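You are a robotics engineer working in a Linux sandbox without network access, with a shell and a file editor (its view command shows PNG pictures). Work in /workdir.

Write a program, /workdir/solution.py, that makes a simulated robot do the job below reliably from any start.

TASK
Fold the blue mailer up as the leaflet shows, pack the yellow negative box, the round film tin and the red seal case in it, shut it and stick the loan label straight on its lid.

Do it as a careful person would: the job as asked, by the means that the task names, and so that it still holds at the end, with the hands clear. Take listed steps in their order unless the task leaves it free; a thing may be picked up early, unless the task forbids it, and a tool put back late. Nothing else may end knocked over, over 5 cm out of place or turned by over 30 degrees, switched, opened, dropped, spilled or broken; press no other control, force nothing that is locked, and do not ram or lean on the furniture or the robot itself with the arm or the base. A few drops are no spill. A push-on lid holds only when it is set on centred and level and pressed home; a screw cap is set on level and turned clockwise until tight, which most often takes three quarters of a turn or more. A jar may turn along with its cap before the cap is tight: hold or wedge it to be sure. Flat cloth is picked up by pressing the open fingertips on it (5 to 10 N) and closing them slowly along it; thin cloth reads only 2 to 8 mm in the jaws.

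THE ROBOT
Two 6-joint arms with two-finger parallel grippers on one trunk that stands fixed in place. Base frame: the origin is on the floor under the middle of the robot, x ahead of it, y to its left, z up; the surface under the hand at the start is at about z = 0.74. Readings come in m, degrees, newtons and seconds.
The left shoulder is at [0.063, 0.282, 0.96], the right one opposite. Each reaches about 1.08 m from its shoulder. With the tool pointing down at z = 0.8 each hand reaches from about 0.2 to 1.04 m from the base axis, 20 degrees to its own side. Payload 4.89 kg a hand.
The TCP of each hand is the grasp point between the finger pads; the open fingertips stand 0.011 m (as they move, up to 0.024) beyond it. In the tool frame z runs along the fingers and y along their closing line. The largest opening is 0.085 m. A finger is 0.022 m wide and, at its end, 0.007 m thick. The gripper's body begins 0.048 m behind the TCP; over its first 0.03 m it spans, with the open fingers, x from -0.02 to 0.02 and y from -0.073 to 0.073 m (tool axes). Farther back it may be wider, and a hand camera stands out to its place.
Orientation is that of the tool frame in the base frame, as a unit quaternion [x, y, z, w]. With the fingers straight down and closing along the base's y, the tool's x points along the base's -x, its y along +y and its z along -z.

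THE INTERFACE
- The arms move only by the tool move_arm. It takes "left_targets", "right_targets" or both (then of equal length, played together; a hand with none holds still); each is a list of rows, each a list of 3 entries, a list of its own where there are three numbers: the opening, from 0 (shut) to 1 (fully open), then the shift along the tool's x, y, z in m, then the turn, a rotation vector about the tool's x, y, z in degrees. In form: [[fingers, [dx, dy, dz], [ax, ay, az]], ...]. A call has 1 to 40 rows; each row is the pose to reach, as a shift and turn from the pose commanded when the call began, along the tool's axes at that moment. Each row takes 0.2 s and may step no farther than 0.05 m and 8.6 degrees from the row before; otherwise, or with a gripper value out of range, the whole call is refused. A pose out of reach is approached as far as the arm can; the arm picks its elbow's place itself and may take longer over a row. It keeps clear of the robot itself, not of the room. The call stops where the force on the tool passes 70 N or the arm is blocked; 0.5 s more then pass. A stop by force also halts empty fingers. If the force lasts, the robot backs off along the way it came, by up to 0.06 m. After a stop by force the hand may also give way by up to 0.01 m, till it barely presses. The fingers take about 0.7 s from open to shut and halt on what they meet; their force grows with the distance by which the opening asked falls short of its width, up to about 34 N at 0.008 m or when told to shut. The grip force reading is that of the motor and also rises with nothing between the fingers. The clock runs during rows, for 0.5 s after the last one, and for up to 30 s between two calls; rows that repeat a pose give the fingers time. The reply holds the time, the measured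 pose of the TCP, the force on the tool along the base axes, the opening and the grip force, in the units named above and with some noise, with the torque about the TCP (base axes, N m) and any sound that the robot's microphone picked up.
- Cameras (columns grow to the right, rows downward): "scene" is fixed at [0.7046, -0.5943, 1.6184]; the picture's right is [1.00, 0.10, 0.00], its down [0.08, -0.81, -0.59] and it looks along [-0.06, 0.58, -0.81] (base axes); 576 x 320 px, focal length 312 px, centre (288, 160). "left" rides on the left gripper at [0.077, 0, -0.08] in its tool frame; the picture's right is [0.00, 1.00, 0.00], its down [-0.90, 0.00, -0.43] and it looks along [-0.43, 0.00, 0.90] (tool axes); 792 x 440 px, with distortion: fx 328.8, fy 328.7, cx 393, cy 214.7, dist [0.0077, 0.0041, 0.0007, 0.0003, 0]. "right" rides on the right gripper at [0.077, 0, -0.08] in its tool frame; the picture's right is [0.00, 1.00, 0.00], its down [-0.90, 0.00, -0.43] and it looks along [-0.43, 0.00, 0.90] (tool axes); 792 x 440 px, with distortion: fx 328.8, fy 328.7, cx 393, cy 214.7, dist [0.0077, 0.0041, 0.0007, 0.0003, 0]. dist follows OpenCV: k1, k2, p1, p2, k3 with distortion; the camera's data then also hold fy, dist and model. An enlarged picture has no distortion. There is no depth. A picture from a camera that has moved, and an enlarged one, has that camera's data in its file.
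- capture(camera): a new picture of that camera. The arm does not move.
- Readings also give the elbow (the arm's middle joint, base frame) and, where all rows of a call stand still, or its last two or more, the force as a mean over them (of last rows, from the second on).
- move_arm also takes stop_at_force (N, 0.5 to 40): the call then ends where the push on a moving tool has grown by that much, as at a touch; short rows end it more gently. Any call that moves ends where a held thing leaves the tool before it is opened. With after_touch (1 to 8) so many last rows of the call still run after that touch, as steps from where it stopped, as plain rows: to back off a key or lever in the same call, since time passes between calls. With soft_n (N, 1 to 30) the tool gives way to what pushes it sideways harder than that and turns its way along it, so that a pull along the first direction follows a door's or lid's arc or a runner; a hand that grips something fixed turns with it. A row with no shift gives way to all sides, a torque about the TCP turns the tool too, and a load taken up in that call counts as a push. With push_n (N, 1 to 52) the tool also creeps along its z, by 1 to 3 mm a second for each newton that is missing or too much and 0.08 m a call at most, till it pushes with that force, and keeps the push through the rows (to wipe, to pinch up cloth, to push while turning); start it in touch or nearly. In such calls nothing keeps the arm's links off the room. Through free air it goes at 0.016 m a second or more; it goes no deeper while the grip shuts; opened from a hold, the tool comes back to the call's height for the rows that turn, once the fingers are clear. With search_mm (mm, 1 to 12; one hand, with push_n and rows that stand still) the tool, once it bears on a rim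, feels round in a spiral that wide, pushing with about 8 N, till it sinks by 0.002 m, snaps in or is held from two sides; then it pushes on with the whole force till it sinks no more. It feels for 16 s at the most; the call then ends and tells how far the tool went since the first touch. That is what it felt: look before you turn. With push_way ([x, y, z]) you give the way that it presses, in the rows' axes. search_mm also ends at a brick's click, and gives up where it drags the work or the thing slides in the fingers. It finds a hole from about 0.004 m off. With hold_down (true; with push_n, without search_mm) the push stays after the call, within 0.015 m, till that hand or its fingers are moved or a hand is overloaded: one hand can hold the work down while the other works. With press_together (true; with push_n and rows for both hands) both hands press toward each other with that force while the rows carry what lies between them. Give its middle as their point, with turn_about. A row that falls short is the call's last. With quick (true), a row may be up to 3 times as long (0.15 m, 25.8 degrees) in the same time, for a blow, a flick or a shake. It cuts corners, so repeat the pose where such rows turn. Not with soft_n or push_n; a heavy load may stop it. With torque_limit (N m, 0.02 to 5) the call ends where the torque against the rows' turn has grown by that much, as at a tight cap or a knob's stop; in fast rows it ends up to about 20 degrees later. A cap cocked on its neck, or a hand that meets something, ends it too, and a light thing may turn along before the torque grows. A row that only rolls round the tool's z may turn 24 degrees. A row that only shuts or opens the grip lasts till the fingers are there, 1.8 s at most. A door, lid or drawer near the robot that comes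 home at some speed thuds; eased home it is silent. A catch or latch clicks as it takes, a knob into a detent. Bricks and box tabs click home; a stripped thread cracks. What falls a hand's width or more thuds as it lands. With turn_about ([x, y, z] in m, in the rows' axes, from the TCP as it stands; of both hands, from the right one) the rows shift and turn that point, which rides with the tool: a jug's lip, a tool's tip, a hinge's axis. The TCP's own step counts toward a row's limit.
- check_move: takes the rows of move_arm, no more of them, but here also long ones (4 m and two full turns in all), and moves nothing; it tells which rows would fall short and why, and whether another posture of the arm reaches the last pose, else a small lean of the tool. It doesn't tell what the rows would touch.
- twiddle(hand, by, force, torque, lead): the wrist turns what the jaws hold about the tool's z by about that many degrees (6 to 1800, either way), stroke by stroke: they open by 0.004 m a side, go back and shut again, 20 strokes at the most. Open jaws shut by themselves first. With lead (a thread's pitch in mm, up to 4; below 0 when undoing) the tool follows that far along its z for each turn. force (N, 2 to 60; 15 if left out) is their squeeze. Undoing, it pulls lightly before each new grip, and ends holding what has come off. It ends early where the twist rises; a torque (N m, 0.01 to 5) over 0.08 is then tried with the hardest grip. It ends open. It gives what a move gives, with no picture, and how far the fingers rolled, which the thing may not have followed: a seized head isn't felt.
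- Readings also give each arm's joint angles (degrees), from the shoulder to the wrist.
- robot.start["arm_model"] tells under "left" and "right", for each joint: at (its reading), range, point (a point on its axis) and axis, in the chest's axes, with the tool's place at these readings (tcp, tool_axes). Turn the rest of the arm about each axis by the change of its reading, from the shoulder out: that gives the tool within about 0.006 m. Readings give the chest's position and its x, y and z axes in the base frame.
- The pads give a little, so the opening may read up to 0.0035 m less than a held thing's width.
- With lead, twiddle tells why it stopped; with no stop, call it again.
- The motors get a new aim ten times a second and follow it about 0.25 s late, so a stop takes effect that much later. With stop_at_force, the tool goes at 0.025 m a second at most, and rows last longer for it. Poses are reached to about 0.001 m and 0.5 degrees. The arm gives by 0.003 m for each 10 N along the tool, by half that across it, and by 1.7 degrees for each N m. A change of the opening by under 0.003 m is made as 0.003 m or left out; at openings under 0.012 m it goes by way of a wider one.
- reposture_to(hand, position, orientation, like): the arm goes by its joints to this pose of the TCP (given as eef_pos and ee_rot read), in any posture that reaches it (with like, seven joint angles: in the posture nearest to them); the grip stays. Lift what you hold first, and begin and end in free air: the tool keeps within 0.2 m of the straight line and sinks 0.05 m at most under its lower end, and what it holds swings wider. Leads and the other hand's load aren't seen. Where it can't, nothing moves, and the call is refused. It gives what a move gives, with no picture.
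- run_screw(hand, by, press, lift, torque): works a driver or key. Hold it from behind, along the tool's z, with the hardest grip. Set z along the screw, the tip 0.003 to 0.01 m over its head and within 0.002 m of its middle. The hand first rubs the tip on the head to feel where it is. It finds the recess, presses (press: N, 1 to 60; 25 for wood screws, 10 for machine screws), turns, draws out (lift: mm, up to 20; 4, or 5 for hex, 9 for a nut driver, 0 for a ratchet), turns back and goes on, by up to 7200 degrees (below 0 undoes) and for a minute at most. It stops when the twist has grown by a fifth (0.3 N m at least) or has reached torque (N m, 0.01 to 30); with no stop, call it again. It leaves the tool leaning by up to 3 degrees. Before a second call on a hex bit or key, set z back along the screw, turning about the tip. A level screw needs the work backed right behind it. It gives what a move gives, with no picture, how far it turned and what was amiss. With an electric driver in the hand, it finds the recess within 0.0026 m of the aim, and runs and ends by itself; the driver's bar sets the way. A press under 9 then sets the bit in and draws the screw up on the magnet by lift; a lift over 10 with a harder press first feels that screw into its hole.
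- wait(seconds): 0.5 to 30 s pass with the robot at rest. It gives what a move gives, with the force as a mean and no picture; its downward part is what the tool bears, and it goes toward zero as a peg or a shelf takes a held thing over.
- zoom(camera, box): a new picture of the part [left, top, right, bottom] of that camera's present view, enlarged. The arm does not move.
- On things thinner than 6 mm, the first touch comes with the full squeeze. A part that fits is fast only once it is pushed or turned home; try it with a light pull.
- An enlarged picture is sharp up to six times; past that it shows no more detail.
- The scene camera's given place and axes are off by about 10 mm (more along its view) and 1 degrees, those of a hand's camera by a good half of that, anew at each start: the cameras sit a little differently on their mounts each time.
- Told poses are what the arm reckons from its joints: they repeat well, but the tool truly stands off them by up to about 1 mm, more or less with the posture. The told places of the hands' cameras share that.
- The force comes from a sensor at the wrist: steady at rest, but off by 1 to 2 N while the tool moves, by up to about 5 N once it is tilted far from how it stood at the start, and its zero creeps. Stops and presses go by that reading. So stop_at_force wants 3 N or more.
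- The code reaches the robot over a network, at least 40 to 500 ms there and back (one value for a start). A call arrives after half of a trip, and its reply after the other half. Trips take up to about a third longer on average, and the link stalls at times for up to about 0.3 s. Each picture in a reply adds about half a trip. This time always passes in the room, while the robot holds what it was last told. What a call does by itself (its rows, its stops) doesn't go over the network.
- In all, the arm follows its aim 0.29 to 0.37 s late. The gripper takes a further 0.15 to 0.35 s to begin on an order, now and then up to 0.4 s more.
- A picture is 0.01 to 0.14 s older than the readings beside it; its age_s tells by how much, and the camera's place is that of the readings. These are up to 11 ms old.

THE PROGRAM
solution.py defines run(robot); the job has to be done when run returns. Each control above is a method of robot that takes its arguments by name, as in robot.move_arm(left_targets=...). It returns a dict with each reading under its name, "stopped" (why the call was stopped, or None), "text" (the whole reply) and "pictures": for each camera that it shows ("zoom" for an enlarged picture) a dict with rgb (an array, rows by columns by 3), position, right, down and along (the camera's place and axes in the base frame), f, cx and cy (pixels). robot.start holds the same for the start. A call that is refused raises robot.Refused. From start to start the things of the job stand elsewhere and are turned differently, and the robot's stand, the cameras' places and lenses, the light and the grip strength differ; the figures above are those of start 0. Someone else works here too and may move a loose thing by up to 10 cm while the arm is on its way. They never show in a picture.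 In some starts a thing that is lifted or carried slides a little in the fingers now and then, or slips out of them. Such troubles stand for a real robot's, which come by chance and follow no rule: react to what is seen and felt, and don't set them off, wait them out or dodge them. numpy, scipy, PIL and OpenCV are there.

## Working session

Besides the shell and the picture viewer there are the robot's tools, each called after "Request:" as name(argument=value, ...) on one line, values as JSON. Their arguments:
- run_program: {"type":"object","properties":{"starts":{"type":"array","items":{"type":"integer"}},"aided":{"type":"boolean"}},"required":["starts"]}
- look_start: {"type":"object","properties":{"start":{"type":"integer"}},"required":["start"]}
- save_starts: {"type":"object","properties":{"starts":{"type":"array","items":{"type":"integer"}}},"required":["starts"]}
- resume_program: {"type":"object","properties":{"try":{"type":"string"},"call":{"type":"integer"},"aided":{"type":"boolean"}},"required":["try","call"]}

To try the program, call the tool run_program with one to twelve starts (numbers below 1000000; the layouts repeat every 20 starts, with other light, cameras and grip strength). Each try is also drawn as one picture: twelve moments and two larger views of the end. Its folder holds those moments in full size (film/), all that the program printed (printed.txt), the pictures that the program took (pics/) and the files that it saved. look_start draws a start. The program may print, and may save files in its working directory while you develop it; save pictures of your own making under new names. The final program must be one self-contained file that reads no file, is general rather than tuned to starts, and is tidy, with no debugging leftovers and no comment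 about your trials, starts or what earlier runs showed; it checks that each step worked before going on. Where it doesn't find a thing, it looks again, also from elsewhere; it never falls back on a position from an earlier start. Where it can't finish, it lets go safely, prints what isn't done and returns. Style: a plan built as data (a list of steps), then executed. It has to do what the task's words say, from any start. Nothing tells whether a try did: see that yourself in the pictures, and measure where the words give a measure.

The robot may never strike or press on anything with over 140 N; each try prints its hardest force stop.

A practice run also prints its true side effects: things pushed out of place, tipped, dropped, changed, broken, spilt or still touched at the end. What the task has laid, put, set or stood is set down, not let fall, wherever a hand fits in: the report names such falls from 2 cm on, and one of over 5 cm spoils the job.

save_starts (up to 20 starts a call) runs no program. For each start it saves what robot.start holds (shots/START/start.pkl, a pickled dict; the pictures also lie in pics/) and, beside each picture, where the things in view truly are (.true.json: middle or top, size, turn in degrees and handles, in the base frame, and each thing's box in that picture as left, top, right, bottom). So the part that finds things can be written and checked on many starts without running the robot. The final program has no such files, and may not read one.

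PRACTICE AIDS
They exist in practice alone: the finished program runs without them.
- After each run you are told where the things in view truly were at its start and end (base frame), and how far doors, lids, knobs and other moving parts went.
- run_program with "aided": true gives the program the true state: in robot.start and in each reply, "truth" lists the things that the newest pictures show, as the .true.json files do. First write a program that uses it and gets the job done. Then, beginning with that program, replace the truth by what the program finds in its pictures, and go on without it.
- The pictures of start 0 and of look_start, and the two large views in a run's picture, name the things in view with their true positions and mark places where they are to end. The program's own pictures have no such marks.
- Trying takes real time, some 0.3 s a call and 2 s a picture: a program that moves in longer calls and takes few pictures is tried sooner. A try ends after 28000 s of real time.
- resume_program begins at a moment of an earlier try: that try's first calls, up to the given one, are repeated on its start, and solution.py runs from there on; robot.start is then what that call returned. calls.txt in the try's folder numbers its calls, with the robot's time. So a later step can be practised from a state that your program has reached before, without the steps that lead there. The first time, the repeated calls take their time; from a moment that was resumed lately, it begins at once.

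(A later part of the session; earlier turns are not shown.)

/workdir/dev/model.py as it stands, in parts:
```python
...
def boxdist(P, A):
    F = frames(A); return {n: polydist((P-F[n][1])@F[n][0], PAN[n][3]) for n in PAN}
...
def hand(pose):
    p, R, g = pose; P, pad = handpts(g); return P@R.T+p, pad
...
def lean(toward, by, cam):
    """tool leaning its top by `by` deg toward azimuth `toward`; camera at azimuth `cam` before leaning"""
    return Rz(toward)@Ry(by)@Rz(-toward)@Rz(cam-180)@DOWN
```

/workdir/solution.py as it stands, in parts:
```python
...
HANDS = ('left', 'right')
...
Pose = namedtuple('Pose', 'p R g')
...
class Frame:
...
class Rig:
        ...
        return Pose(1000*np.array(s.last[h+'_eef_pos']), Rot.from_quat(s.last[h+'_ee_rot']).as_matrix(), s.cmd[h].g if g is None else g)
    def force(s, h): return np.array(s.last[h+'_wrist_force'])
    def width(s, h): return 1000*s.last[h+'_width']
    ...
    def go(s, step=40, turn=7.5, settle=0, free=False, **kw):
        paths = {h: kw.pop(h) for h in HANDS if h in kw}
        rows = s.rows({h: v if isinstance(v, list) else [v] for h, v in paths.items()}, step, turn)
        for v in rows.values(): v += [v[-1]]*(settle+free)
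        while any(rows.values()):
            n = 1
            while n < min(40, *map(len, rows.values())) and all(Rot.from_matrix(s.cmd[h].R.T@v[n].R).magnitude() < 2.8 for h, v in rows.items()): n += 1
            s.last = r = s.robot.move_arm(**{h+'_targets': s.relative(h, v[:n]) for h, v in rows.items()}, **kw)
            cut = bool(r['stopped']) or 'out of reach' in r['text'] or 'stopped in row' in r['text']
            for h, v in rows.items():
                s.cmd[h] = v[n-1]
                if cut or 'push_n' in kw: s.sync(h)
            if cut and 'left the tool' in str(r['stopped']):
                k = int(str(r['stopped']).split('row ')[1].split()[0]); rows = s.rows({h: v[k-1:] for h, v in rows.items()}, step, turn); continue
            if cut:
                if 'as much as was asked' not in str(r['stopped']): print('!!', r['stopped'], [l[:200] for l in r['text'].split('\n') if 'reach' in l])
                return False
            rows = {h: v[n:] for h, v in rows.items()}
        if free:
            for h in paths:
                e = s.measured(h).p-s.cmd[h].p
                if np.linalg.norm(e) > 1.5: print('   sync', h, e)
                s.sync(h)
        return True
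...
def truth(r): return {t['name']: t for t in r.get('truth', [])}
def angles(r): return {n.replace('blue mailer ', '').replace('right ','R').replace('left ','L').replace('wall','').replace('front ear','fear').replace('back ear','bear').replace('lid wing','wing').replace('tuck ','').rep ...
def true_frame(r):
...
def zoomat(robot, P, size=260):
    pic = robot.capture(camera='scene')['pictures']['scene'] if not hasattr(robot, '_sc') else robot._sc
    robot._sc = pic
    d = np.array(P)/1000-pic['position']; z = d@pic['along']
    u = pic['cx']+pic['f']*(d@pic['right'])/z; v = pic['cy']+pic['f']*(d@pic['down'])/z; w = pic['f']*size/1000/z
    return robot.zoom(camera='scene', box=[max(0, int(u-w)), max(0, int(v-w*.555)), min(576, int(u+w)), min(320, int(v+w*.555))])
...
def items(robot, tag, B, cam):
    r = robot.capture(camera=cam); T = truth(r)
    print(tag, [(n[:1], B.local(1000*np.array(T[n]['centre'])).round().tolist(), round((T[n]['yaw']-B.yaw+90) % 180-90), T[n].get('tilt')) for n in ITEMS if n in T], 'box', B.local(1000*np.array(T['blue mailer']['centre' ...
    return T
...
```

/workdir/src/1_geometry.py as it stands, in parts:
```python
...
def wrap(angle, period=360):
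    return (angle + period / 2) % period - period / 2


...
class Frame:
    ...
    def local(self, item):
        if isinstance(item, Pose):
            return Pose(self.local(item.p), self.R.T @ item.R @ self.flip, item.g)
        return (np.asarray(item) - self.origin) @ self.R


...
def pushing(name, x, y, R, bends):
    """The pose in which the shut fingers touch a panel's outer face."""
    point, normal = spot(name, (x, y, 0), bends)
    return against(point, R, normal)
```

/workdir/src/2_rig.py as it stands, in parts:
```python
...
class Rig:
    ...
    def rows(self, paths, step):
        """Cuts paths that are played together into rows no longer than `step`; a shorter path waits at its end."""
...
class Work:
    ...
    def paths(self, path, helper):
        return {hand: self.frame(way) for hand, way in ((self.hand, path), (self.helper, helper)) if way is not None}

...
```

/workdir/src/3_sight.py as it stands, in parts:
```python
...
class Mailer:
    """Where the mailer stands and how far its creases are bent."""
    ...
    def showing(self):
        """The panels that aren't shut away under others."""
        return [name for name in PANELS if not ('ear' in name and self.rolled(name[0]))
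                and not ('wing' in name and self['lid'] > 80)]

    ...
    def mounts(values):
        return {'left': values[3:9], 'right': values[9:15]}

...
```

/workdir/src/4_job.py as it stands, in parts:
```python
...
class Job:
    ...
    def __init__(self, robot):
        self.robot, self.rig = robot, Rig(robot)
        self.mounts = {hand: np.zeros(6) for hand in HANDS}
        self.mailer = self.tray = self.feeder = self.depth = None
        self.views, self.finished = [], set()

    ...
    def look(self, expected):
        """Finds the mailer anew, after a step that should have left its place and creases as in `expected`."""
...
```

```bash
cd /workdir; cat > dev/tail.py <<'E'


# ===================================================================================================== dev harness
import pickle as _pickle, time as _time, traceback as _tb, base64 as _b64, copy as _copy
_LOG, _TXT = [], open('log.txt', 'w')
def _say(*a):
    print(*a, file=_TXT, flush=True)
def _short(n):
    n = n.replace('blue mailer ', '').replace('right ', 'R').replace('left ', 'L').replace('wall top', 'top').replace(' wall', '').replace('lid wing', 'wing').replace('tuck ', '')
    return n
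def _true(truth):
    T = {t['name']: t for t in truth or []}
    out = {_short(n): t['now'] for n, t in T.items() if 'now' in t and n.startswith('blue mailer')}
    if 'blue mailer' in T:
        m = T['blue mailer']; out.update(x=m['centre'][0]*1000, y=m['centre'][1]*1000, yaw=wrap(m['yaw']+90))
    return out
class _Proxy:
    def __init__(s, robot, n0):
        s._r, s.start, s.Refused, s.n, s.clock, s.truth, s.fmax = robot, robot.start, robot.Refused, n0, 0, [], 0
    def __getattr__(s, name):
        def call(**k):
            s.n += 1
            r = getattr(s._r, name)(**k)
            s.clock = r.get('clock', s.clock)
            if name == 'capture':
                s.truth = r.get('truth')
                s.pic = r['pictures'][k['camera']]
            return r
        return call
def _state(job):
    return dict(mounts=job.mounts, mailer=job.mailer and (job.mailer.place, job.mailer.bends), depth=job.depth, finished=set(job.finished),
                aim={h: tuple(p) for h, p in job.rig.aim.items()},
                frames={k: (*v.origin[:2], v.yaw, v.origin[2]) for k, v in vars(job).items() if isinstance(v, Frame)},
                extra={k: v for k, v in vars(job).items() if isinstance(v, (dict, float, int, np.ndarray)) and k != 'mounts'})
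_view, _look, _play, _carry, _track = Job.view, Job.look, Rig.play, carry_out, track
def _view2(job, hand, *a, **k):
    v = _view(job, hand, *a, **k); R = job.robot
    v.n, v.truth = R.n, R.truth
    _LOG.append(dict(kind='view', n=R.n, hand=hand, opening=job.rig.width(hand)/FULL_OPENING, mount=job.mounts[hand], a=a, k=k, truth=R.truth,
                     pic={q: w for q, w in R.pic.items() if q != 'rgb'}, jpg=cv2.imencode('.png', np.uint8(R.pic['rgb']))[1], state=_copy.deepcopy(_state(job))))
    return v
def track(views, before, expected, *a, **k):
    t = _time.process_time()
    m, fit = _track(views, before, expected, *a, **k)
    T = {}
    for v in views: T.update(_true(v.truth))
    _LOG.append(dict(kind='track', ns=[v.n for v in views], before=(before.place, before.bends), expected=expected, true=T, got=(m.place, m.bends), fit=fit))
    keys = [*Mailer.PLACE, *m.showing()[1:]]
    _say(f'  track {[v.n for v in views]} fit {fit:.2f} {_time.process_time()-t:.1f}s', ' '.join(
        f'{q}={m[q]:.0f}' + (f'({T[q]:.0f}!)' if q in T and abs(T[q]-m[q]) > (2 if q in Mailer.PLACE else 4) else '')
        for q in keys if q in Mailer.PLACE or abs(m[q]-before[q]) > 3 or abs(T.get(q, m[q])-m[q]) > 4))
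    return m, fit
def _play2(rig, paths, *a, **k):
    n0, start = rig.robot.n, dict(rig.aim)
    why = _play(rig, paths, *a, **k)
    f = {h: np.round(rig.reply[h+'_wrist_force']).astype(int).tolist() for h in paths}
    _LOG.append(dict(kind='play', n=(n0+1, rig.robot.n), paths={h: [tuple(p) for p in (v if isinstance(v, list) else [v])] for h, v in paths.items()},
                     start={h: tuple(p) for h, p in start.items()}, a=a, k=k, why=why, text=rig.reply['text'],
                     measured={h: tuple(rig.measured(h)) for h in HANDS}, step=_STEP[0], mailer=_STEP[1].mailer and (_STEP[1].mailer.place, _STEP[1].mailer.bends)))
    heard = [l for l in rig.reply['text'].splitlines() if 'heard' in l]
    if (why and 'as much as was asked' not in why) or heard or max(np.linalg.norm(v) for v in f.values()) > 33:
        _say(f'    call {rig.robot.n}', why or '', heard, f, [round(rig.width(h), 1) for h in paths])
    return why
_STEP = [None, None]
def carry_out(job, step, later):
    k = len(PLAN)-len(later)-1
    _STEP[:] = k, job
    _LOG.append(dict(kind='step', k=k, n=job.robot.n, state=_copy.deepcopy(_state(job))))
    _say(f'[{k}] call {job.robot.n} t={job.robot.clock:.0f} {step.name}')
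    if _STOP is not None and k >= _STOP:
        raise KeyboardInterrupt
    return _carry(job, step, later)
_print = print
def print(*a, **k):
    _print(*a, **k)
    if 'file' not in k: _say('  >>', f'(call {_STEP[1].robot.n})' if _STEP[1] else '', *a)
Job.view, Rig.play = _view2, _play2
_run, _init = run, Job.__init__
def run(robot):
    global PLAN
    R = _Proxy(robot, _RESUME['n'] if _RESUME else 0)
    if _RESUME:
        R.start = R.wait(seconds=.5)
        def init(job, robot):
            _init(job, robot); S = _RESUME['state']
            job.mounts, job.depth, job.finished = S['mounts'], S['depth'], S['finished']
            job.mailer = Mailer(*S['mailer'])
            for q, v in S['frames'].items(): setattr(job, q, Frame(*v))
            for q, v in S['extra'].items(): setattr(job, q, v)
            job.rig.aim = {h: Pose(*p) for h, p in S['aim'].items()}
            _STEP[:] = _RESUME['k'], job
            job.look({})
        Job.__init__ = init
        PLAN[:_RESUME['k']] = [step._replace(done=lambda job: True) for step in PLAN[:_RESUME['k']]]
    try:
        _run(R)
    except KeyboardInterrupt:
        pass
    except Exception:
        _say(_tb.format_exc()); _print(_tb.format_exc())
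    finally:
        _say(f'end call {R.n} t={R.clock:.0f} cpu={_time.process_time():.0f}')
        _pickle.dump(_LOG, open('log.pkl', 'wb'))
E
cat > dev/build.py <<'E'
"""build.py [final] | [stop=K] [resume=runs/NNN_startS:K]"""
import sys, glob, pickle, base64
args = dict(a.split('=') if '=' in a else (a, '') for a in sys.argv[1:])
src = ''.join(open(f).read() for f in sorted(glob.glob('/workdir/src/[1-6]_*.py')))
if 'final' not in args:
    res = None
    if 'resume' in args:
        d, k = args['resume'].split(':')
        d = glob.glob(f'/workdir/runs/{d}*')[0]
        res = [e for e in pickle.load(open(d+'/log.pkl', 'rb')) if e['kind'] == 'step' and e['k'] == int(k)][-1]
        print('resume', d.split('/')[-1], 'call', res['n'])
    src += '\nimport pickle as _pickle, base64 as _b64\n_RESUME = _pickle.loads(_b64.b64decode(%r))\n_STOP = %s\n' % (base64.b64encode(pickle.dumps(res)), args.get('stop'))
    src += open('/workdir/dev/tail.py').read()
    if 'extra' in args:
        src += open(args['extra']).read()
open('/workdir/solution.py', 'w').write(src)
compile(src, 'solution.py', 'exec')
E
python3 dev/build.py && python3 -c "import solution" ; rm -f log.txt
```

```text
(no output)
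```

Request:
run_program(starts=[6], aided=true)

```text
start 6: the program ran to its end; ended at 381 s after 153 calls; force stops 2, the hardest at 70 N; side effects: none; picture: runs/043_start6/film.png
truly, at the start (base frame, m): blue mailer middle [0.654, -0.052, 0.741], turned -94.0 degrees; yellow negative box middle [0.72, 0.295, 0.753], turned -90.0 degrees; blue mailer inside top [0.658, -0.052, 0.743], turned -94.0 degrees; round film tin middle [0.639, 0.295, 0.753], turned -90.0 degrees; red seal case middle [0.558, 0.295, 0.753], turned -90.0 degrees; loan label middle [0.679, -0.428, 0.815], turned -93.0 degrees; blue mailer right outer wall middle [0.645, -0.191, 0.741], turned to 0.0 degrees (shut 90.0, open 0.0); blue mailer right wall top middle [0.642, -0.226, 0.741], turned to 0.0 degrees (shut 90.0, open 0.0); blue mailer right back ear middle [0.737, -0.19, 0.741], turned to 0.0 degrees (shut 90.0, open 0.0); blue mailer right inner wall middle [0.64, -0.26, 0.741], turned to 0.0 degrees (shut 90.0, open 0.0); blue mailer right front ear middle [0.554, -0.178, 0.741], turned to -0.0 degrees (shut 90.0, open 0.0); pine loan tray middle [0.64, 0.295, 0.745], turned -90.0 degrees; blue mailer back wall middle [0.747, -0.058, 0.741], turned to 0.0 degrees (shut 90.0, open 0.0); blue mailer front wall middle [0.561, -0.046, 0.741], turned to 0.0 degrees (shut 90.0, open 0.0); blue mailer right lid wing middle [0.831, -0.184, 0.741], turned to 0.0 degrees (shut 90.0, open 0.0); blue mailer lid middle [0.838, -0.064, 0.741], turned to 0.0 degrees (shut 90.0, open 0.0)
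truly, at the end (base frame, m): blue mailer middle [0.582, -0.095, 0.742], turned -92.0 degrees; yellow negative box middle [0.72, 0.295, 0.753], turned -90.0 degrees; blue mailer inside top [0.586, -0.095, 0.743], turned -92.0 degrees; round film tin middle [0.639, 0.295, 0.753], turned -90.0 degrees; red seal case middle [0.558, 0.295, 0.753], turned -90.0 degrees; loan label middle [0.662, -0.444, 0.815], turned -83.0 degrees; blue mailer right lid wing middle [0.685, -0.219, 0.855], turned to 0.3 degrees (shut 90.0, open 0.0); blue mailer left lid wing middle [0.694, 0.022, 0.856], turned to 0.0 degrees (shut 90.0, open 0.0); blue mailer tuck flap middle [0.72, -0.1, 0.935], turned to 25.3 degrees (shut 90.0, open 0.0); blue mailer lid middle [0.689, -0.099, 0.855], turned to -14.9 degrees (shut 90.0, open 0.0); blue mailer right front ear middle [0.538, -0.198, 0.776], turned to 89.6 degrees (shut 90.0, open 0.0); blue mailer left front ear middle [0.507, 0.038, 0.769], turned to -27.4 degrees (shut 90.0, open 0.0); blue mailer right back ear middle [0.654, -0.229, 0.769], turned to -17.3 degrees (shut 90.0, open 0.0); blue mailer left back ear middle [0.665, 0.033, 0.768], turned to -20.5 degrees (shut 90.0, open 0.0); blue mailer right wall top middle [0.575, -0.269, 0.742], turned to -0.0 degrees (shut 90.0, open 0.0); blue mailer left wall top middle [0.589, 0.08, 0.742], turned to 0.0 degrees (shut 90.0, open 0.0)
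truly, parts that move: blue mailer right outer wall turns from 90 (shut) to 0 (open) degrees: 0 at the start, 0 to 0.1 on the way, 0 at the end; blue mailer right wall top turns from 90 (shut) to 0 (open) degrees: 0 at the start, 0 to 0 on the way, -0 at the end; blue mailer right back ear turns from 90 (shut) to 0 (open) degrees: 0 at the start, -50.6 to 0 on the way, -17.3 at the end; blue mailer right inner wall turns from 90 (shut) to 0 (open) degrees: 0 at the start, 0 to 0 on the way, -0 at the end; blue mailer right front ear turns from 90 (shut) to 0 (open) degrees: -0 at the start, -54.7 to 172 on the way, 89.6 at the end; blue mailer back wall turns from 90 (shut) to 0 (open) degrees: 0 at the start, 0 to 153.5 on the way, 75.3 at the end; blue mailer front wall turns from 90 (shut) to 0 (open) degrees: 0 at the start, 0 to 154.8 on the way, 79 at the end; blue mailer right lid wing turns from 90 (shut) to 0 (open) degrees: 0 at the start, -1.9 to 1.3 on the way, 0.3 at the end
Hitch in "fold the right ears in": stopped in row 3 (right hand): the force on the tool changed by as much as was asked; the commanded pose now lies on the row's line, as far along as the tool got
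Hitch in "fold the right ears in": stopped in row 22 (right hand): the force on the tool passed its limit at 70 N (the readings are from after the stop); the commanded pose is now the measured one
Hitch in "fold the right ears in": stopped in row 22 (right hand): the force on the tool passed its limit at 70 N (the readings are from after the stop); the commanded pose is now the measured one
Hitch in "fold the right ears in": stopped in row 5 (right hand): the force on the tool changed by as much as was asked; the commanded pose now lies on the row's line, as far along as the tool got
Not done: fold the right ears in; fold the left ears in; stand the front and back walls upright; roll the left wall in; roll the right wall in; pack the yellow negative box; slide the yellow negative box to its end; pack the round film tin; slide the round film tin to its end; pack the red seal case; fold the right wing in; fold the left wing in; fold the flap in; shut the lid; lay the label on the lid; press the label on
```

```bash
cd /workdir; cut -c1-330 runs/043_start6/log.txt
```

```text
[0] call 0 t=0 find the mailer, the tray and the label
  track [16, 17] fit 0.84 1.0s x=653 y=-51 yaw=-4
[1] call 17 t=22 fold the back wall up
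  track [27, 28] fit 0.82 0.9s x=588 y=-103 yaw=-1
  track [38, 39] fit 0.82 1.0s x=578 y=-109 yaw=0
  track [66, 67] fit 0.88 4.6s x=577 y=-110 yaw=-0 back=78 lid=-13 flap=26 Lback ear=-25 Rback ear=-25
[2] call 67 t=157 fold the front wall up
  track [88, 89] fit 0.95 2.9s x=579 y=-109 yaw=0 front=79 Lfront ear=-28 Rfront ear=-27
[3] call 89 t=216 fold the right ears in
  >> (call 100) Hitch in "fold the right ears in": stopped in row 3 (right hand): the force on the tool changed by as much as was asked; the commanded pose now lies on the row's line, as far along as the tool got
  track [104, 105] fit 0.96 4.3s x=579 y=-102 yaw=2 Rfront ear=90
    call 112 stopped in row 22 (right hand): the force on the tool passed its limit at 70 N (the readings are from after the stop); the commanded pose is now the measured one [] {'right': [-4, 1, 1]} [7.2]
  >> (call 112) Hitch in "fold the right ears in": stopped in row 22 (right hand): the force on the tool passed its limit at 70 N (the readings are from after the stop); the commanded pose is now the measured one
  track [116, 117] fit 0.96 4.4s x=580 y=-102 yaw=1
    call 124 stopped in row 22 (right hand): the force on the tool passed its limit at 70 N (the readings are from after the stop); the commanded pose is now the measured one [] {'right': [-2, 1, 1]} [0.0]
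  >> (call 124) Hitch in "fold the right ears in": stopped in row 22 (right hand): the force on the tool passed its limit at 70 N (the readings are from after the stop); the commanded pose is now the measured one
  track [128, 129] fit 0.96 4.7s x=571 y=-99 yaw=-3
  track [139, 140] fit 0.95 0.9s x=582 y=-100 yaw=-1
  >> (call 148) Hitch in "fold the right ears in": stopped in row 5 (right hand): the force on the tool changed by as much as was asked; the commanded pose now lies on the row's line, as far along as the tool got
  track [152, 153] fit 0.94 4.3s x=581 y=-94 yaw=-2 Rback ear=-17
  >> (call 153) Not done: fold the right ears in; fold the left ears in; stand the front and back walls upright; roll the left wall in; roll the right wall in; pack the yellow negative box; slide the yellow negative box to its end; pack the round film tin; slide the round film tin to its end; pack the red seal case; fold the rig
end call 153 t=381 cpu=61
```

View /workdir/runs/043_start6/film.png

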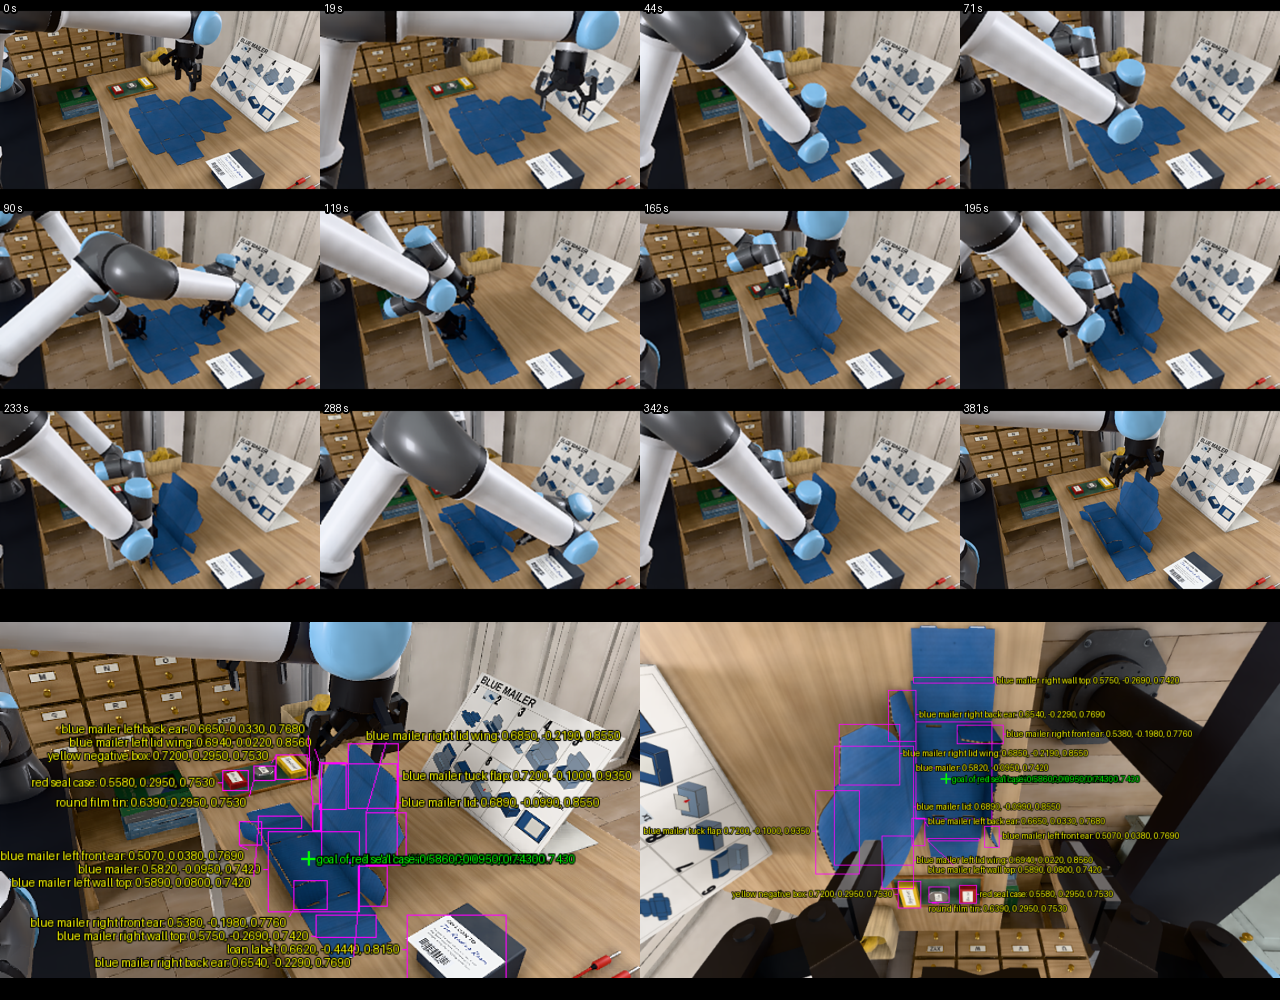

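```bash
cd /workdir; sed -n 41,125p dev/model.py; cat dev/lay.py | head -40; cat dev/t_plan.py
```

```text
def prism(poly, hx, step=3):
    pts = []
    for a, b in zip(poly, poly[1:]+poly[:1]):
        n = max(1, int(math.dist(a, b)/step))
        for k in range(n):
            y, z = np.array(a)+(np.array(b)-a)*k/n
            pts += [(x, y, z) for x in np.linspace(-hx, hx, max(2, int(2*hx/step)+1))]
    return np.array(pts)
_H = {}
def handpts(g):
    """tool frame, mm; returns points and a flag for the pads"""
    g = round(g, 2)
    if g in _H: return _H[g]
    w = 42.5*g; L = tiplen(g); ky = np.interp(g, [0, .5, 1], [62, 67, 70]); kz = -np.interp(g, [0, .5, 1], [62, 76, 90])
    P, pad = [], []
    for s in (1, -1):
        p = prism([(s*w, L), (s*(w+4.5), L), (s*(w+10), L-6), (s*(w+10), L-37), (s*w, L-37)], 11, 2.5); P.append(p); pad += [True]*len(p)
        p = prism([(s*(w+10), L-37), (s*(w+31), L-45), (s*ky, kz), (s*36, -85), (s*8, -48), (s*(w+3), L-40)], 16, 4); P.append(p); pad += [False]*len(p)
    q = [prism([(-20, -48), (20, -48), (40, -75), (38, -100), (-38, -100), (-40, -75)], 20, 6)]
    q.append(np.array([(38*math.cos(a), 38*math.sin(a), -z) for a in np.linspace(0, 6.283, 24) for z in range(100, 316, 10)]))
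    q.append(prism([(-22, -83), (22, -83), (22, -120), (-22, -120)], 12, 6)+[-42, 0, 0])
    q.append(prism([(-22, -82), (22, -82), (22, -115), (-22, -115)], 17, 6)+[82, 0, 0])
    q.append(prism([(-15, -105), (15, -105), (15, -125), (-15, -125)], 14, 6)+[52, 0, 0])
    for p in q: P.append(p); pad += [False]*len(p)
    _H[g] = np.vstack(P), np.array(pad); return _H[g]
def place(tip, R, g=0, off=(0, 0)):
    return np.array(tip, float)-R@[off[0], off[1], tiplen(g)], R, g
def hand(pose):
    p, R, g = pose; P, pad = handpts(g); return P@R.T+p, pad
ARM = pickle.load(open('/workdir/shots/0/start.pkl', 'rb'))['arm_model']
J = [0, 1, 3, 4, 5, 6]
def fk(h, q):
    m = ARM[h]; R = np.eye(3); t = np.array([0, 0, .96]); pts = []; ax = []
    for j, a in zip(J, q):
        o = np.array(m['point'][j]); w = np.array(m['axis'][j]); w = w/np.linalg.norm(w)
        pts.append(R@o+t); ax.append(R@w)
        Rj = Rot.from_rotvec(w*math.radians(a-m['at'][j])).as_matrix(); t = R@(o-Rj@o)+t; R = R@Rj
    return R@m['tcp']+t, R@np.array(m['tool_axes']).T, np.array(pts), np.array(ax)
def ik(h, p, R, q=None):
    q = np.array([ARM[h]['at'][j] for j in J] if q is None else q, float)
    for it in range(150):
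        p0, R0, pts, ax = fk(h, q); e = np.r_[p-p0, 0.3*Rot.from_matrix(R@R0.T).as_rotvec()]
        if np.linalg.norm(e) < 1e-4: break
        Jm = np.vstack([np.cross(ax, p0-pts).T, 0.3*ax.T]); d = np.degrees(np.linalg.solve(Jm.T@Jm+1e-4*np.eye(6), Jm.T@e))
        q += d*min(1, 8/abs(d).max()); q[2] = max(q[2], 2)
    return q, np.linalg.norm(e)
def links(h, q):
    p, R, pts, ax = fk(h, q); n = ax[1]*np.sign(ax[1]@(pts[2]-pts[1]))
    w1 = pts[3]; w2 = pts[4]; w3 = p-R[:, 2]*.242; el = pts[2]
    return [(pts[1], el-n*.133, .058), (el-n*.16, el+n*.06, .06), (el, w1, .045), (w1+n*.045, w2-n*.02, .042), (w2-(w3-w2)*.65, w3, .042)]
def linkpts(h, q):
    return np.array([(*(a+(b-a)*t), r) for a, b, r in links(h, q) for t in np.linspace(0, 1, 14)])
def report(tag, A, c=(0.6, 0, 0), q0={}, **H):
    """clearances (mm): hand to panels (pads apart), table, other hand; joint angles"""
    out = [tag]; W = {}; Q = {}; Rw = Rz(c[2]); o = np.array([c[0], c[1], .74])
    for h, pose in H.items():
        P, pad = hand(pose); D = boxdist(P, A)
        body = sorted((d[~pad].min(), n) for n, d in D.items())[:2]; pads = sorted((d[pad].min(), n) for n, d in D.items())[:2]
        q, e = ik(h, o+Rw@pose[0]/1000, Rw@pose[1], q0.get(h)); Q[h] = q; L = linkpts(h, q); L = np.c_[(L[:, :3]-o)@Rw*1000, L[:, 3]*1000]
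        W[h] = np.vstack([np.c_[P, 0*P[:, 0]], L]); la = min((d-L[:, 3]).min() for d in boxdist(L[:, :3], A).values())
        f = lambda v: ' '.join('%s %.0f' % (n, d) for d, n in v)
        out.append('%s: pad[%s] body[%s] z %.0f arm %.0f q %s%s' % (h[0], f(pads), f(body), P[~pad, 2].min(), la, q.round().astype(int).tolist(), ' UNREACH %.3f' % e if e > 1e-3 else ''))
    if len(W) == 2:
        a, b = W['left'], W['right']; hb = b[:, 3] == 0
        d1 = (cKDTree(b[hb, :3]).query(a[:, :3])[0]-a[:, 3]).min()
        d2 = (np.linalg.norm(a[:, None, :3]-b[None, ~hb, :3], axis=-1)-a[:, None, 3]-b[None, ~hb, 3]).min()
        out.append('gap %.0f' % min(d1, d2))
    print(' | '.join(out)); return Q
def draw(A, H, S=1.3):
    ims = []
    for U, V, u0, v0 in (((1, 0, 0), (0, 0, -1), 170, 330), ((0, -1, 0), (0, 0, -1), 250, 330), ((0, -1, 0), (-1, 0, 0), 250, 200)):
        im = np.full((int(340*S), int(500*S) if u0 == 250 else int(420*S), 3), 255, np.uint8); pr = lambda P: np.int32(np.c_[P@U+u0, P@V+v0]*S)
        for pose, col in zip(H, ((0, 0, 220), (0, 150, 0))):
            for u, v in pr(hand(pose)[0]): cv2.circle(im, (int(u), int(v)), 0, col)
        for P in polys(A).values(): cv2.polylines(im, [pr(P)], True, (255, 60, 0), 1)
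        ims.append(im)
    return np.hstack(ims)
def lean(toward, by, cam):
    """tool leaning its top by `by` deg toward azimuth `toward`; camera at azimuth `cam` before leaning"""
    return Rz(toward)@Ry(by)@Rz(-toward)@Rz(cam-180)@DOWN
import json,glob,sys,numpy as np,cv2
sys.path.insert(0,'dev')
from model import *
def lay(k):
    T={}
    for f in glob.glob(f'shots/{k}/pics/*.true.json'):
        d=json.load(open(f))
        for t in (d if isinstance(d,list) else d['things']): T[t['name']]=t
    return T
if __name__=='__main__':
  ims=[]
  for k in range(20):
    T=lay(k); m=T['blue mailer']; im=np.full((230,300,3),255,np.uint8)
    pr=lambda P:np.int32(np.c_[150-P[:,1]*.22,290-P[:,0]*.22-20])
    c=np.array(m['centre'][:2])*1000; yaw=m['yaw']+90
    for P in polys({}).values(): cv2.polylines(im,[pr((P@Rz(yaw).T)[:,:2]+c)],True,(255,60,0),1)
    s='%2d box %4.0f %4.0f %4.0f'%(k,*c,yaw)
    for n,col in (('pine loan tray',(0,150,0)),('label feeder',(0,0,0)),('loan label',(0,0,255))):
        if n in T:
            t=T[n]; a,b=np.array(t['size'][:2])*500; q=np.array([[a,b,0],[a,-b,0],[-a,-b,0],[-a,b,0]])@Rz(t['yaw']).T
            cv2.polylines(im,[pr(q[:,:2]+np.array(t['centre'][:2])*1000)],True,col,1); s+=' | %s %4.0f %4.0f %4.0f'%(n[-6:],*np.array(t['centre'][:2])*1000,t['yaw'])
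    for x in (400,600,800): cv2.line(im,(0,int(270-x*.22)),(8,int(270-x*.22)),(0,0,0))
    cv2.putText(im,str(k),(10,20),0,.6,(0,0,0)); cv2.rectangle(im,(0,0),(299,229),(180,180,180)); ims.append(im); print(s)
  cv2.imwrite('view/a.png',np.vstack([np.hstack(ims[i:i+5]) for i in range(0,20,5)]))
import sys,glob,time,json
exec(''.join(open(f).read() for f in sorted(glob.glob('src/[1-6]_*.py'))))
np.set_printoptions(precision=0,suppress=True,linewidth=200)
def lay(k):
    T={}
    for f in glob.glob(f'shots/{k}/pics/*.true.json'):
        d=json.load(open(f))
        for t in (d if isinstance(d,list) else d['things']): T[t['name']]=t
    return T
for k in range(20):
    T=lay(k); job=Job.__new__(Job); c=lambda n:np.array(T[n]['centre'][:2])*1000
    job.mailer=Mailer([*c('blue mailer'),T['blue mailer']['yaw']+90],{n:0. for n in PANELS if n!='floor'})
    n='pine loan tray' if 'pine loan tray' in T else next((n for n in ('round film tin','red seal case','yellow negative box') if n in T),None)
    if n is None: print(k,'no tray'); continue
    job.tray=Frame(*c(n),T[n]['yaw']); job.feeder=Frame(*c('loan label'),T['loan label']['yaw']+90)
    ends=job.mailer.frame()(low_points(job.mailer))[:,0]; job.depth=min(ends.min(),job.tray(np.c_[rectangle(150,250),np.zeros(4)])[:,0].min()),ends.max()
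    out=[]; t=time.time()
    for i,s in enumerate(PLAN[1:],1):
        if s.room and shortfall(job,job.mailer.place[None],s.room,0)[0]:
            g=best_place(job,[s.room]+[o.room for o in PLAN[i+1:] if o.room][:3]); now=job.mailer.place; P=low_points(job.mailer)
            pc=clearance(job,np.linspace(now,g,20),P).min(); job.mailer=Mailer(g,job.mailer.bends)
            out.append('%s %s path %.0f lack %.0f/%.0f'%(s.name.split()[2][:5]+s.name.split()[-2][:4],g,pc,shortfall(job,g[None],s.room,0)[0],shortfall(job,g[None],s.room,8)[0]))
        job.mailer=job.mailer.changed(s.expected)
    print(k,np.array(job.depth),' | '.join(out),'%.0fs'%(time.time()-t))
```

```bash
cd /workdir; cat > dev/swept.py <<'E'
import sys, glob, pickle
sys.path.insert(0,'/workdir/dev')
import model as M
exec(''.join(open(f).read() for f in sorted(glob.glob('/workdir/src/[1-6]_*.py'))))
def load(d): return pickle.load(open(glob.glob(f'/workdir/runs/{d}*')[0]+'/log.pkl','rb'))
def poses(e):
    rig=Rig.__new__(Rig); rig.aim={h:Pose(*p) for h,p in e['start'].items()}
    return rig.rows({h:[Pose(*p) for p in v] for h,v in e['paths'].items()}, 15)
if __name__=='__main__':
    L=load(sys.argv[1]); S={}
    for e in L:
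        if e['kind']=='play' and e['mailer']:
            F=Frame(*e['mailer'][0])
            for h,ps in poses(e).items():
                for p in ps:
                    P=F.local(M.hand(p)[0]); P=P[P[:,2]<84]
                    S.setdefault(e['step'],[]).append(np.c_[P,np.full(len(P),e['n'][0])])
    for k,v in S.items():
        P=np.vstack(v)
        if not len(P) or (len(sys.argv)>2 and str(k) not in sys.argv[2:]): continue
        print(k,PLAN[k].name)
        for z in (32,84):
            Q=P[P[:,2]<z]; out=[]
            for x in range(-200,400,40):
                q=Q[(Q[:,0]>=x)&(Q[:,0]<x+40)]
                if len(q) and abs(q[:,1]).max()>110: out.append(f'{x}:[{q[:,1].min():.0f}#{q[q[:,1].argmin(),3]:.0f},{q[:,1].max():.0f}]')
            print('  z<',z,' '.join(out))
E
python3 dev/swept.py 043 1 2 3
```

```text
1 fold the back wall up
  z< 32 -120:[-142#24,26] -80:[-141#24,58]
  z< 84 -160:[-169#24,110] -120:[-254#24,148] -80:[-251#24,183] -40:[-243#24,191] 0:[-196#24,192] 40:[-114#60,103] 120:[-118#63,-24]
2 fold the front wall up
  z< 32 
  z< 84 -160:[-153#83,28] -120:[-147#83,94] -80:[-142#75,92] -40:[-158#83,85]
3 fold the right ears in
  z< 32 -120:[-158#97,-111] -80:[-162#97,-51] -40:[-158#97,86] 0:[-163#100,86] 40:[-169#148,-52] 80:[-168#148,-119]
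  z< 84 -160:[-168#96,-75] -120:[-218#100,-65] -80:[-261#148,108] -40:[-295#148,194] 0:[-311#100,194] 40:[-314#148,104] 80:[-312#99,-119] 120:[-315#99,-133] 160:[-303#99,-144]
```

```bash
cd /workdir; python3 - <<'E'
import cv2, numpy as np
ims=[]
for k in range(20):
    im=cv2.imread(f'shots/{k}/pics/000_scene.png')[40:300,130:470].copy(); cv2.putText(im,str(k),(5,250),0,.7,(0,0,255),2); ims.append(im)
cv2.imwrite('view/a.png',np.vstack([np.hstack(ims[i:i+5]) for i in range(0,20,5)]))
E
python3 dev/lay.py >/tmp/lay.txt; cat /tmp/lay.txt; cp view/a.png view/b.png; python3 - <<'E'
import cv2, numpy as np
ims=[]
for k in range(20):
    im=cv2.imread(f'/workdir/shots/{k}/pics/000_scene.png')[40:300,130:470].copy(); cv2.putText(im,str(k),(5,250),0,.7,(0,0,255),2); ims.append(im)
cv2.imwrite('/workdir/view/a.png',np.vstack([np.hstack(ims[i:i+5]) for i in range(0,20,5)]))
E
```

```text
 0 box  624  -36  -22 | n tray  618  321   92 |  label  660 -345  -94
 1 box  696   64   37 | n tray  690  395  -90 | feeder  775 -293  -84 |  label  739 -297  -84
 2 box  551  -99  -19 | n tray  590  245  -90 |  label  625 -392 -126
 3 box  468   39  -11 | n tray  540  395  -90 |  label  574 -287  -91
 4 box  612   18   30 | n tray  590  345  -90 |  label  579 -391  -71
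 5 box  672    7  -17 | n tray  718  389   54 | feeder  774 -331  -88 |  label  737 -332  -88
 6 box  654  -52   -4 | n tray  640  295  -90 |  label  679 -428  -93
 7 box  617  -91   26 | n tray  640  295  -90 | feeder  691 -426  -78 |  label  655 -434  -78
 8 box  539  -15  -21 | n tray  590  345  -90 |  label  619 -337  -83
 9 box  568  -66  -41 | n tray  506  351  -31 |  label  582 -382  -94
10 box  623    6   -6 |  label  730 -295  -63
11 box  552  132  -32 | n tray  516  463   11 |  label  592 -265  -97
12 box  455    9   -8 |  label  564 -357  -93
13 box  656  -49  -20 | n tray  690  345  -90 |  label  704 -366  -89
14 box  561  -51  -48 | n tray  540  245  -90 | feeder  592 -463  -84 |  label  555 -467  -84
15 box  566  -48  -12 | n tray  628  276  -92 |  label  536 -405  -94
16 box  681 -129   16 | n tray  740  245  -90 |  label  720 -472 -103
17 box  647    0   11 | n tray  690  345  -90 |  label  711 -365  -76
18 box  524  107   13 | n tray  555  451   77 |  label  574 -291  -65
19 box  661   99   -8 | n tray  669  490    7 | feeder  710 -233  -74 |  label  674 -244  -74
```

View /workdir/view/a.png

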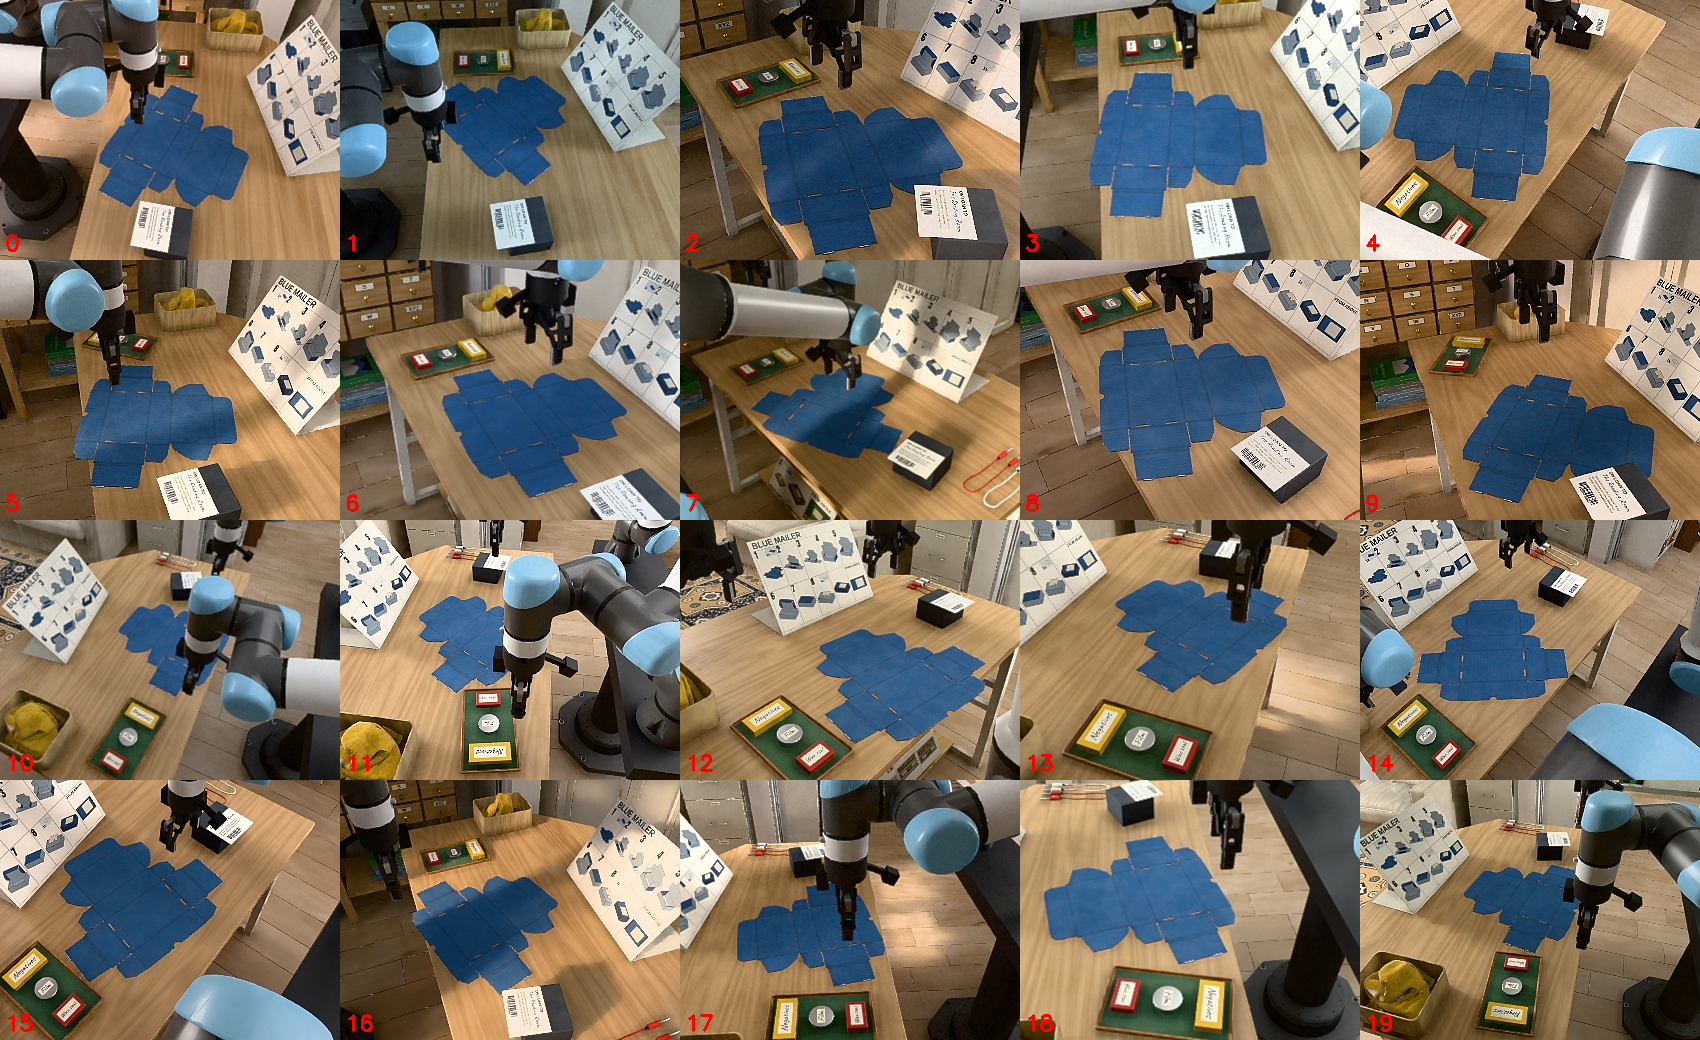

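```bash
cd /workdir; sed -n 9,40p dev/model.py; cat > /tmp/s.py <<'E'
import sys; sys.argv=['x']; exec(open('/workdir/dev/swept.py').read().split("if __name__")[0])
for ang in (-42,-15,15):
  A={'back':75,'lid':-13,'flap':25,'Rbear':max(ang,-25),'Lbear':-25,'front':80,'Rfear':90}
  res=[]
  for toward in range(240,331,15):
    for by in (20,25,30,36,42):
      for cam in range(150,301,15):
        p=pushing('Rback ear',86,-150,lean(toward,by,cam),{**SQUARE,'Rback ear':ang})
        P,pad=M.hand(p); P,pad=P[::3],pad[::3]
        if P[~pad,2].min()<10: continue
        Q=P[P[:,2]<84]; ext=-Q[:,1].min()
        N=P[(P[:,1]>-185)]; pn=pad[P[:,1]>-185]
        D=M.boxdist(N,A); d=min((v[~pn].min(initial=50),k) for k,v in D.items())
        res.append((ext,d[0],d[1],toward,by,cam))
  print(ang)
  for lim in (0,4,8,12):
    print('  ',lim,[tuple(round(x) if not isinstance(x,str) else x for x in r) for r in sorted(r for r in res if r[1]>lim+1)[:5]])
  print('  now',[r for r in res if r[3:]==(285,36,285)])
E
time python3 /tmp/s.py
```

```text
def sym(p): return p+[(x, -y) for x, y in p[::-1]]
PAN = {'base': (None, None, None, sym([(-61.5, 108.3), (61.5, 108.3)])),
 'front': ('base', (-61.5, 0), (-1, 0), sym([(-124.3, 105), (-61.5, 105)])),
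 'back': ('base', (61.5, 0), (1, 0), sym([(61.5, 105), (124.5, 105)])),
 'lid': ('back', (124.5, 0), (1, 0), sym([(124.5, 98), (244, 98)])),
 'flap': ('lid', (244, 0), (1, 0), sym([(244, 92), (282, 92), (295, 86), (300, 73)]))}
for n, s in (('L', 1), ('R', -1)):
    m = lambda p: [(x, s*y) for x, y in p]
    PAN[n+'fear'] = ('front', (0, s*104.7), (0, s), m([(-64, 104.7), (-64, 160), (-67, 162.7), (-107, 162.7), (-119.5, 138), (-122, 104.7)]))
    PAN[n+'bear'] = ('back', (0, s*104.7), (0, s), m([(64, 104.7), (64, 160), (67, 162.7), (107, 162.7), (119.5, 138), (122, 104.7)]))
    PAN[n+'outer'] = ('base', (0, s*108.3), (0, s), m([(-62.5, 108.3), (-62.5, 171.4), (62.5, 171.4), (62.5, 108.3)]))
    PAN[n+'top'] = (n+'outer', (0, s*171.4), (0, s), m([(-58, 171.4), (-58, 178), (58, 178), (58, 171.4)]))
    PAN[n+'inner'] = (n+'top', (0, s*178), (0, s), m([(-58, 178), (-55.5, 240), (55.5, 240), (58, 178)]))
    PAN[n+'wing'] = ('lid', (0, s*97.3), (0, s), m([(127, 97.3), (129, 108), (140, 123), (157, 138), (178, 151), (218, 151), (237, 97.3)]))
def frames(A):
    F = {}
    for n, (par, o, d, poly) in PAN.items():
        if par is None: F[n] = (np.eye(3), np.zeros(3)); continue
        o = np.array([*o, 1.5]); R = Rot.from_rotvec(np.cross([*d, 0], [0, 0, 1])*math.radians(A.get(n, 0))).as_matrix()
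        Rp, tp = F[par]; F[n] = (Rp@R, Rp@(o-R@o)+tp)
    return F
def polys(A):
    F = frames(A); return {n: np.array([(x, y, 1.5) for x, y in PAN[n][3]])@F[n][0].T+F[n][1] for n in PAN}
def polydist(P, poly):
    poly = np.array(poly, float); a = poly; b = np.roll(poly, -1, 0); e = b-a
    w = P[:, None, :2]-a; t = np.clip((w*e).sum(-1)/np.maximum((e*e).sum(-1), 1e-9), 0, 1)
    d = np.linalg.norm(w-t[..., None]*e, axis=-1).min(1)
    cr = e[:, 0]*w[..., 1]-e[:, 1]*w[..., 0]
    inside = (cr >= 0).all(1) | (cr <= 0).all(1)
    return np.hypot(np.where(inside, 0, d), P[:, 2]-1.5)-1.5
def boxdist(P, A):
    F = frames(A); return {n: polydist((P-F[n][1])@F[n][0], PAN[n][3]) for n in PAN}
-42
   0 [(196, 3, 'Rwing', 330, 25, 150), (202, 6, 'Rwing', 330, 25, 165), (203, 2, 'Rwing', 330, 42, 225), (205, 4, 'Rwing', 330, 30, 150), (207, 5, 'Rwing', 315, 25, 150)]
   4 [(202, 6, 'Rwing', 330, 25, 165), (207, 5, 'Rwing', 315, 25, 150), (209, 9, 'Rwing', 330, 30, 180), (209, 6, 'Rwing', 330, 30, 195), (209, 13, 'Rwing', 330, 42, 210)]
   8 [(209, 13, 'Rwing', 330, 42, 210), (212, 16, 'Rwing', 330, 36, 195), (213, 14, 'Rwing', 330, 36, 180), (214, 24, 'Rbear', 330, 42, 195), (215, 13, 'Rwing', 330, 36, 165)]
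   12 [(209, 13, 'Rwing', 330, 42, 210), (212, 16, 'Rwing', 330, 36, 195), (213, 14, 'Rwing', 330, 36, 180), (214, 24, 'Rbear', 330, 42, 195), (215, 13, 'Rwing', 330, 36, 165)]
  now [(np.float64(289.4364688611099), np.float64(4.098335943040295), 'Rwing', 285, 36, 285)]
-15
   0 [(175, 4, 'Rwing', 270, 20, 270), (182, 6, 'Rwing', 240, 20, 255), (185, 3, 'Rwing', 255, 20, 255), (186, 3, 'Rwing', 285, 20, 285), (187, 4, 'Rwing', 255, 20, 270)]
   4 [(182, 6, 'Rwing', 240, 20, 255), (218, 8, 'Rwing', 330, 30, 150), (227, 10, 'Rwing', 330, 36, 150), (230, 9, 'Rwing', 330, 36, 180), (231, 10, 'Rwing', 330, 42, 195)]
   8 [(227, 10, 'Rwing', 330, 36, 150), (231, 10, 'Rwing', 330, 42, 195), (231, 14, 'Rwing', 330, 36, 165), (233, 16, 'Rwing', 330, 42, 180), (234, 14, 'Rwing', 330, 42, 150)]
   12 [(231, 14, 'Rwing', 330, 36, 165), (233, 16, 'Rwing', 330, 42, 180), (234, 14, 'Rwing', 330, 42, 150), (234, 17, 'Rbear', 330, 42, 165), (238, 15, 'Rwing', 315, 36, 150)]
  now [(np.float64(307.03806728679916), np.float64(8.045519808005904), 'Rwing', 285, 36, 285)]
15
   0 [(181, 11, 'Rbear', 270, 20, 270), (181, 9, 'Rwing', 285, 20, 270), (182, 12, 'Rbear', 255, 20, 270), (188, 12, 'Rbear', 240, 20, 255), (191, 13, 'Rbear', 255, 20, 255)]
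   4 [(181, 11, 'Rbear', 270, 20, 270), (181, 9, 'Rwing', 285, 20, 270), (182, 12, 'Rbear', 255, 20, 270), (188, 12, 'Rbear', 240, 20, 255), (191, 13, 'Rbear', 255, 20, 255)]
   8 [(181, 11, 'Rbear', 270, 20, 270), (181, 9, 'Rwing', 285, 20, 270), (182, 12, 'Rbear', 255, 20, 270), (188, 12, 'Rbear', 240, 20, 255), (191, 13, 'Rbear', 255, 20, 255)]
   12 [(243, 14, 'Rbear', 300, 36, 210), (248, 15, 'Rbear', 300, 42, 210), (254, 13, 'Rbear', 285, 42, 195), (266, 13, 'Rbear', 270, 42, 150), (286, 14, 'Rbear', 285, 42, 210)]
  now [(np.float64(313.72075727055403), np.float64(13.18112373835672), 'Rbear', 285, 36, 285)]
real	0m18.778s
user	0m18.871s
sys	0m0.081s
```

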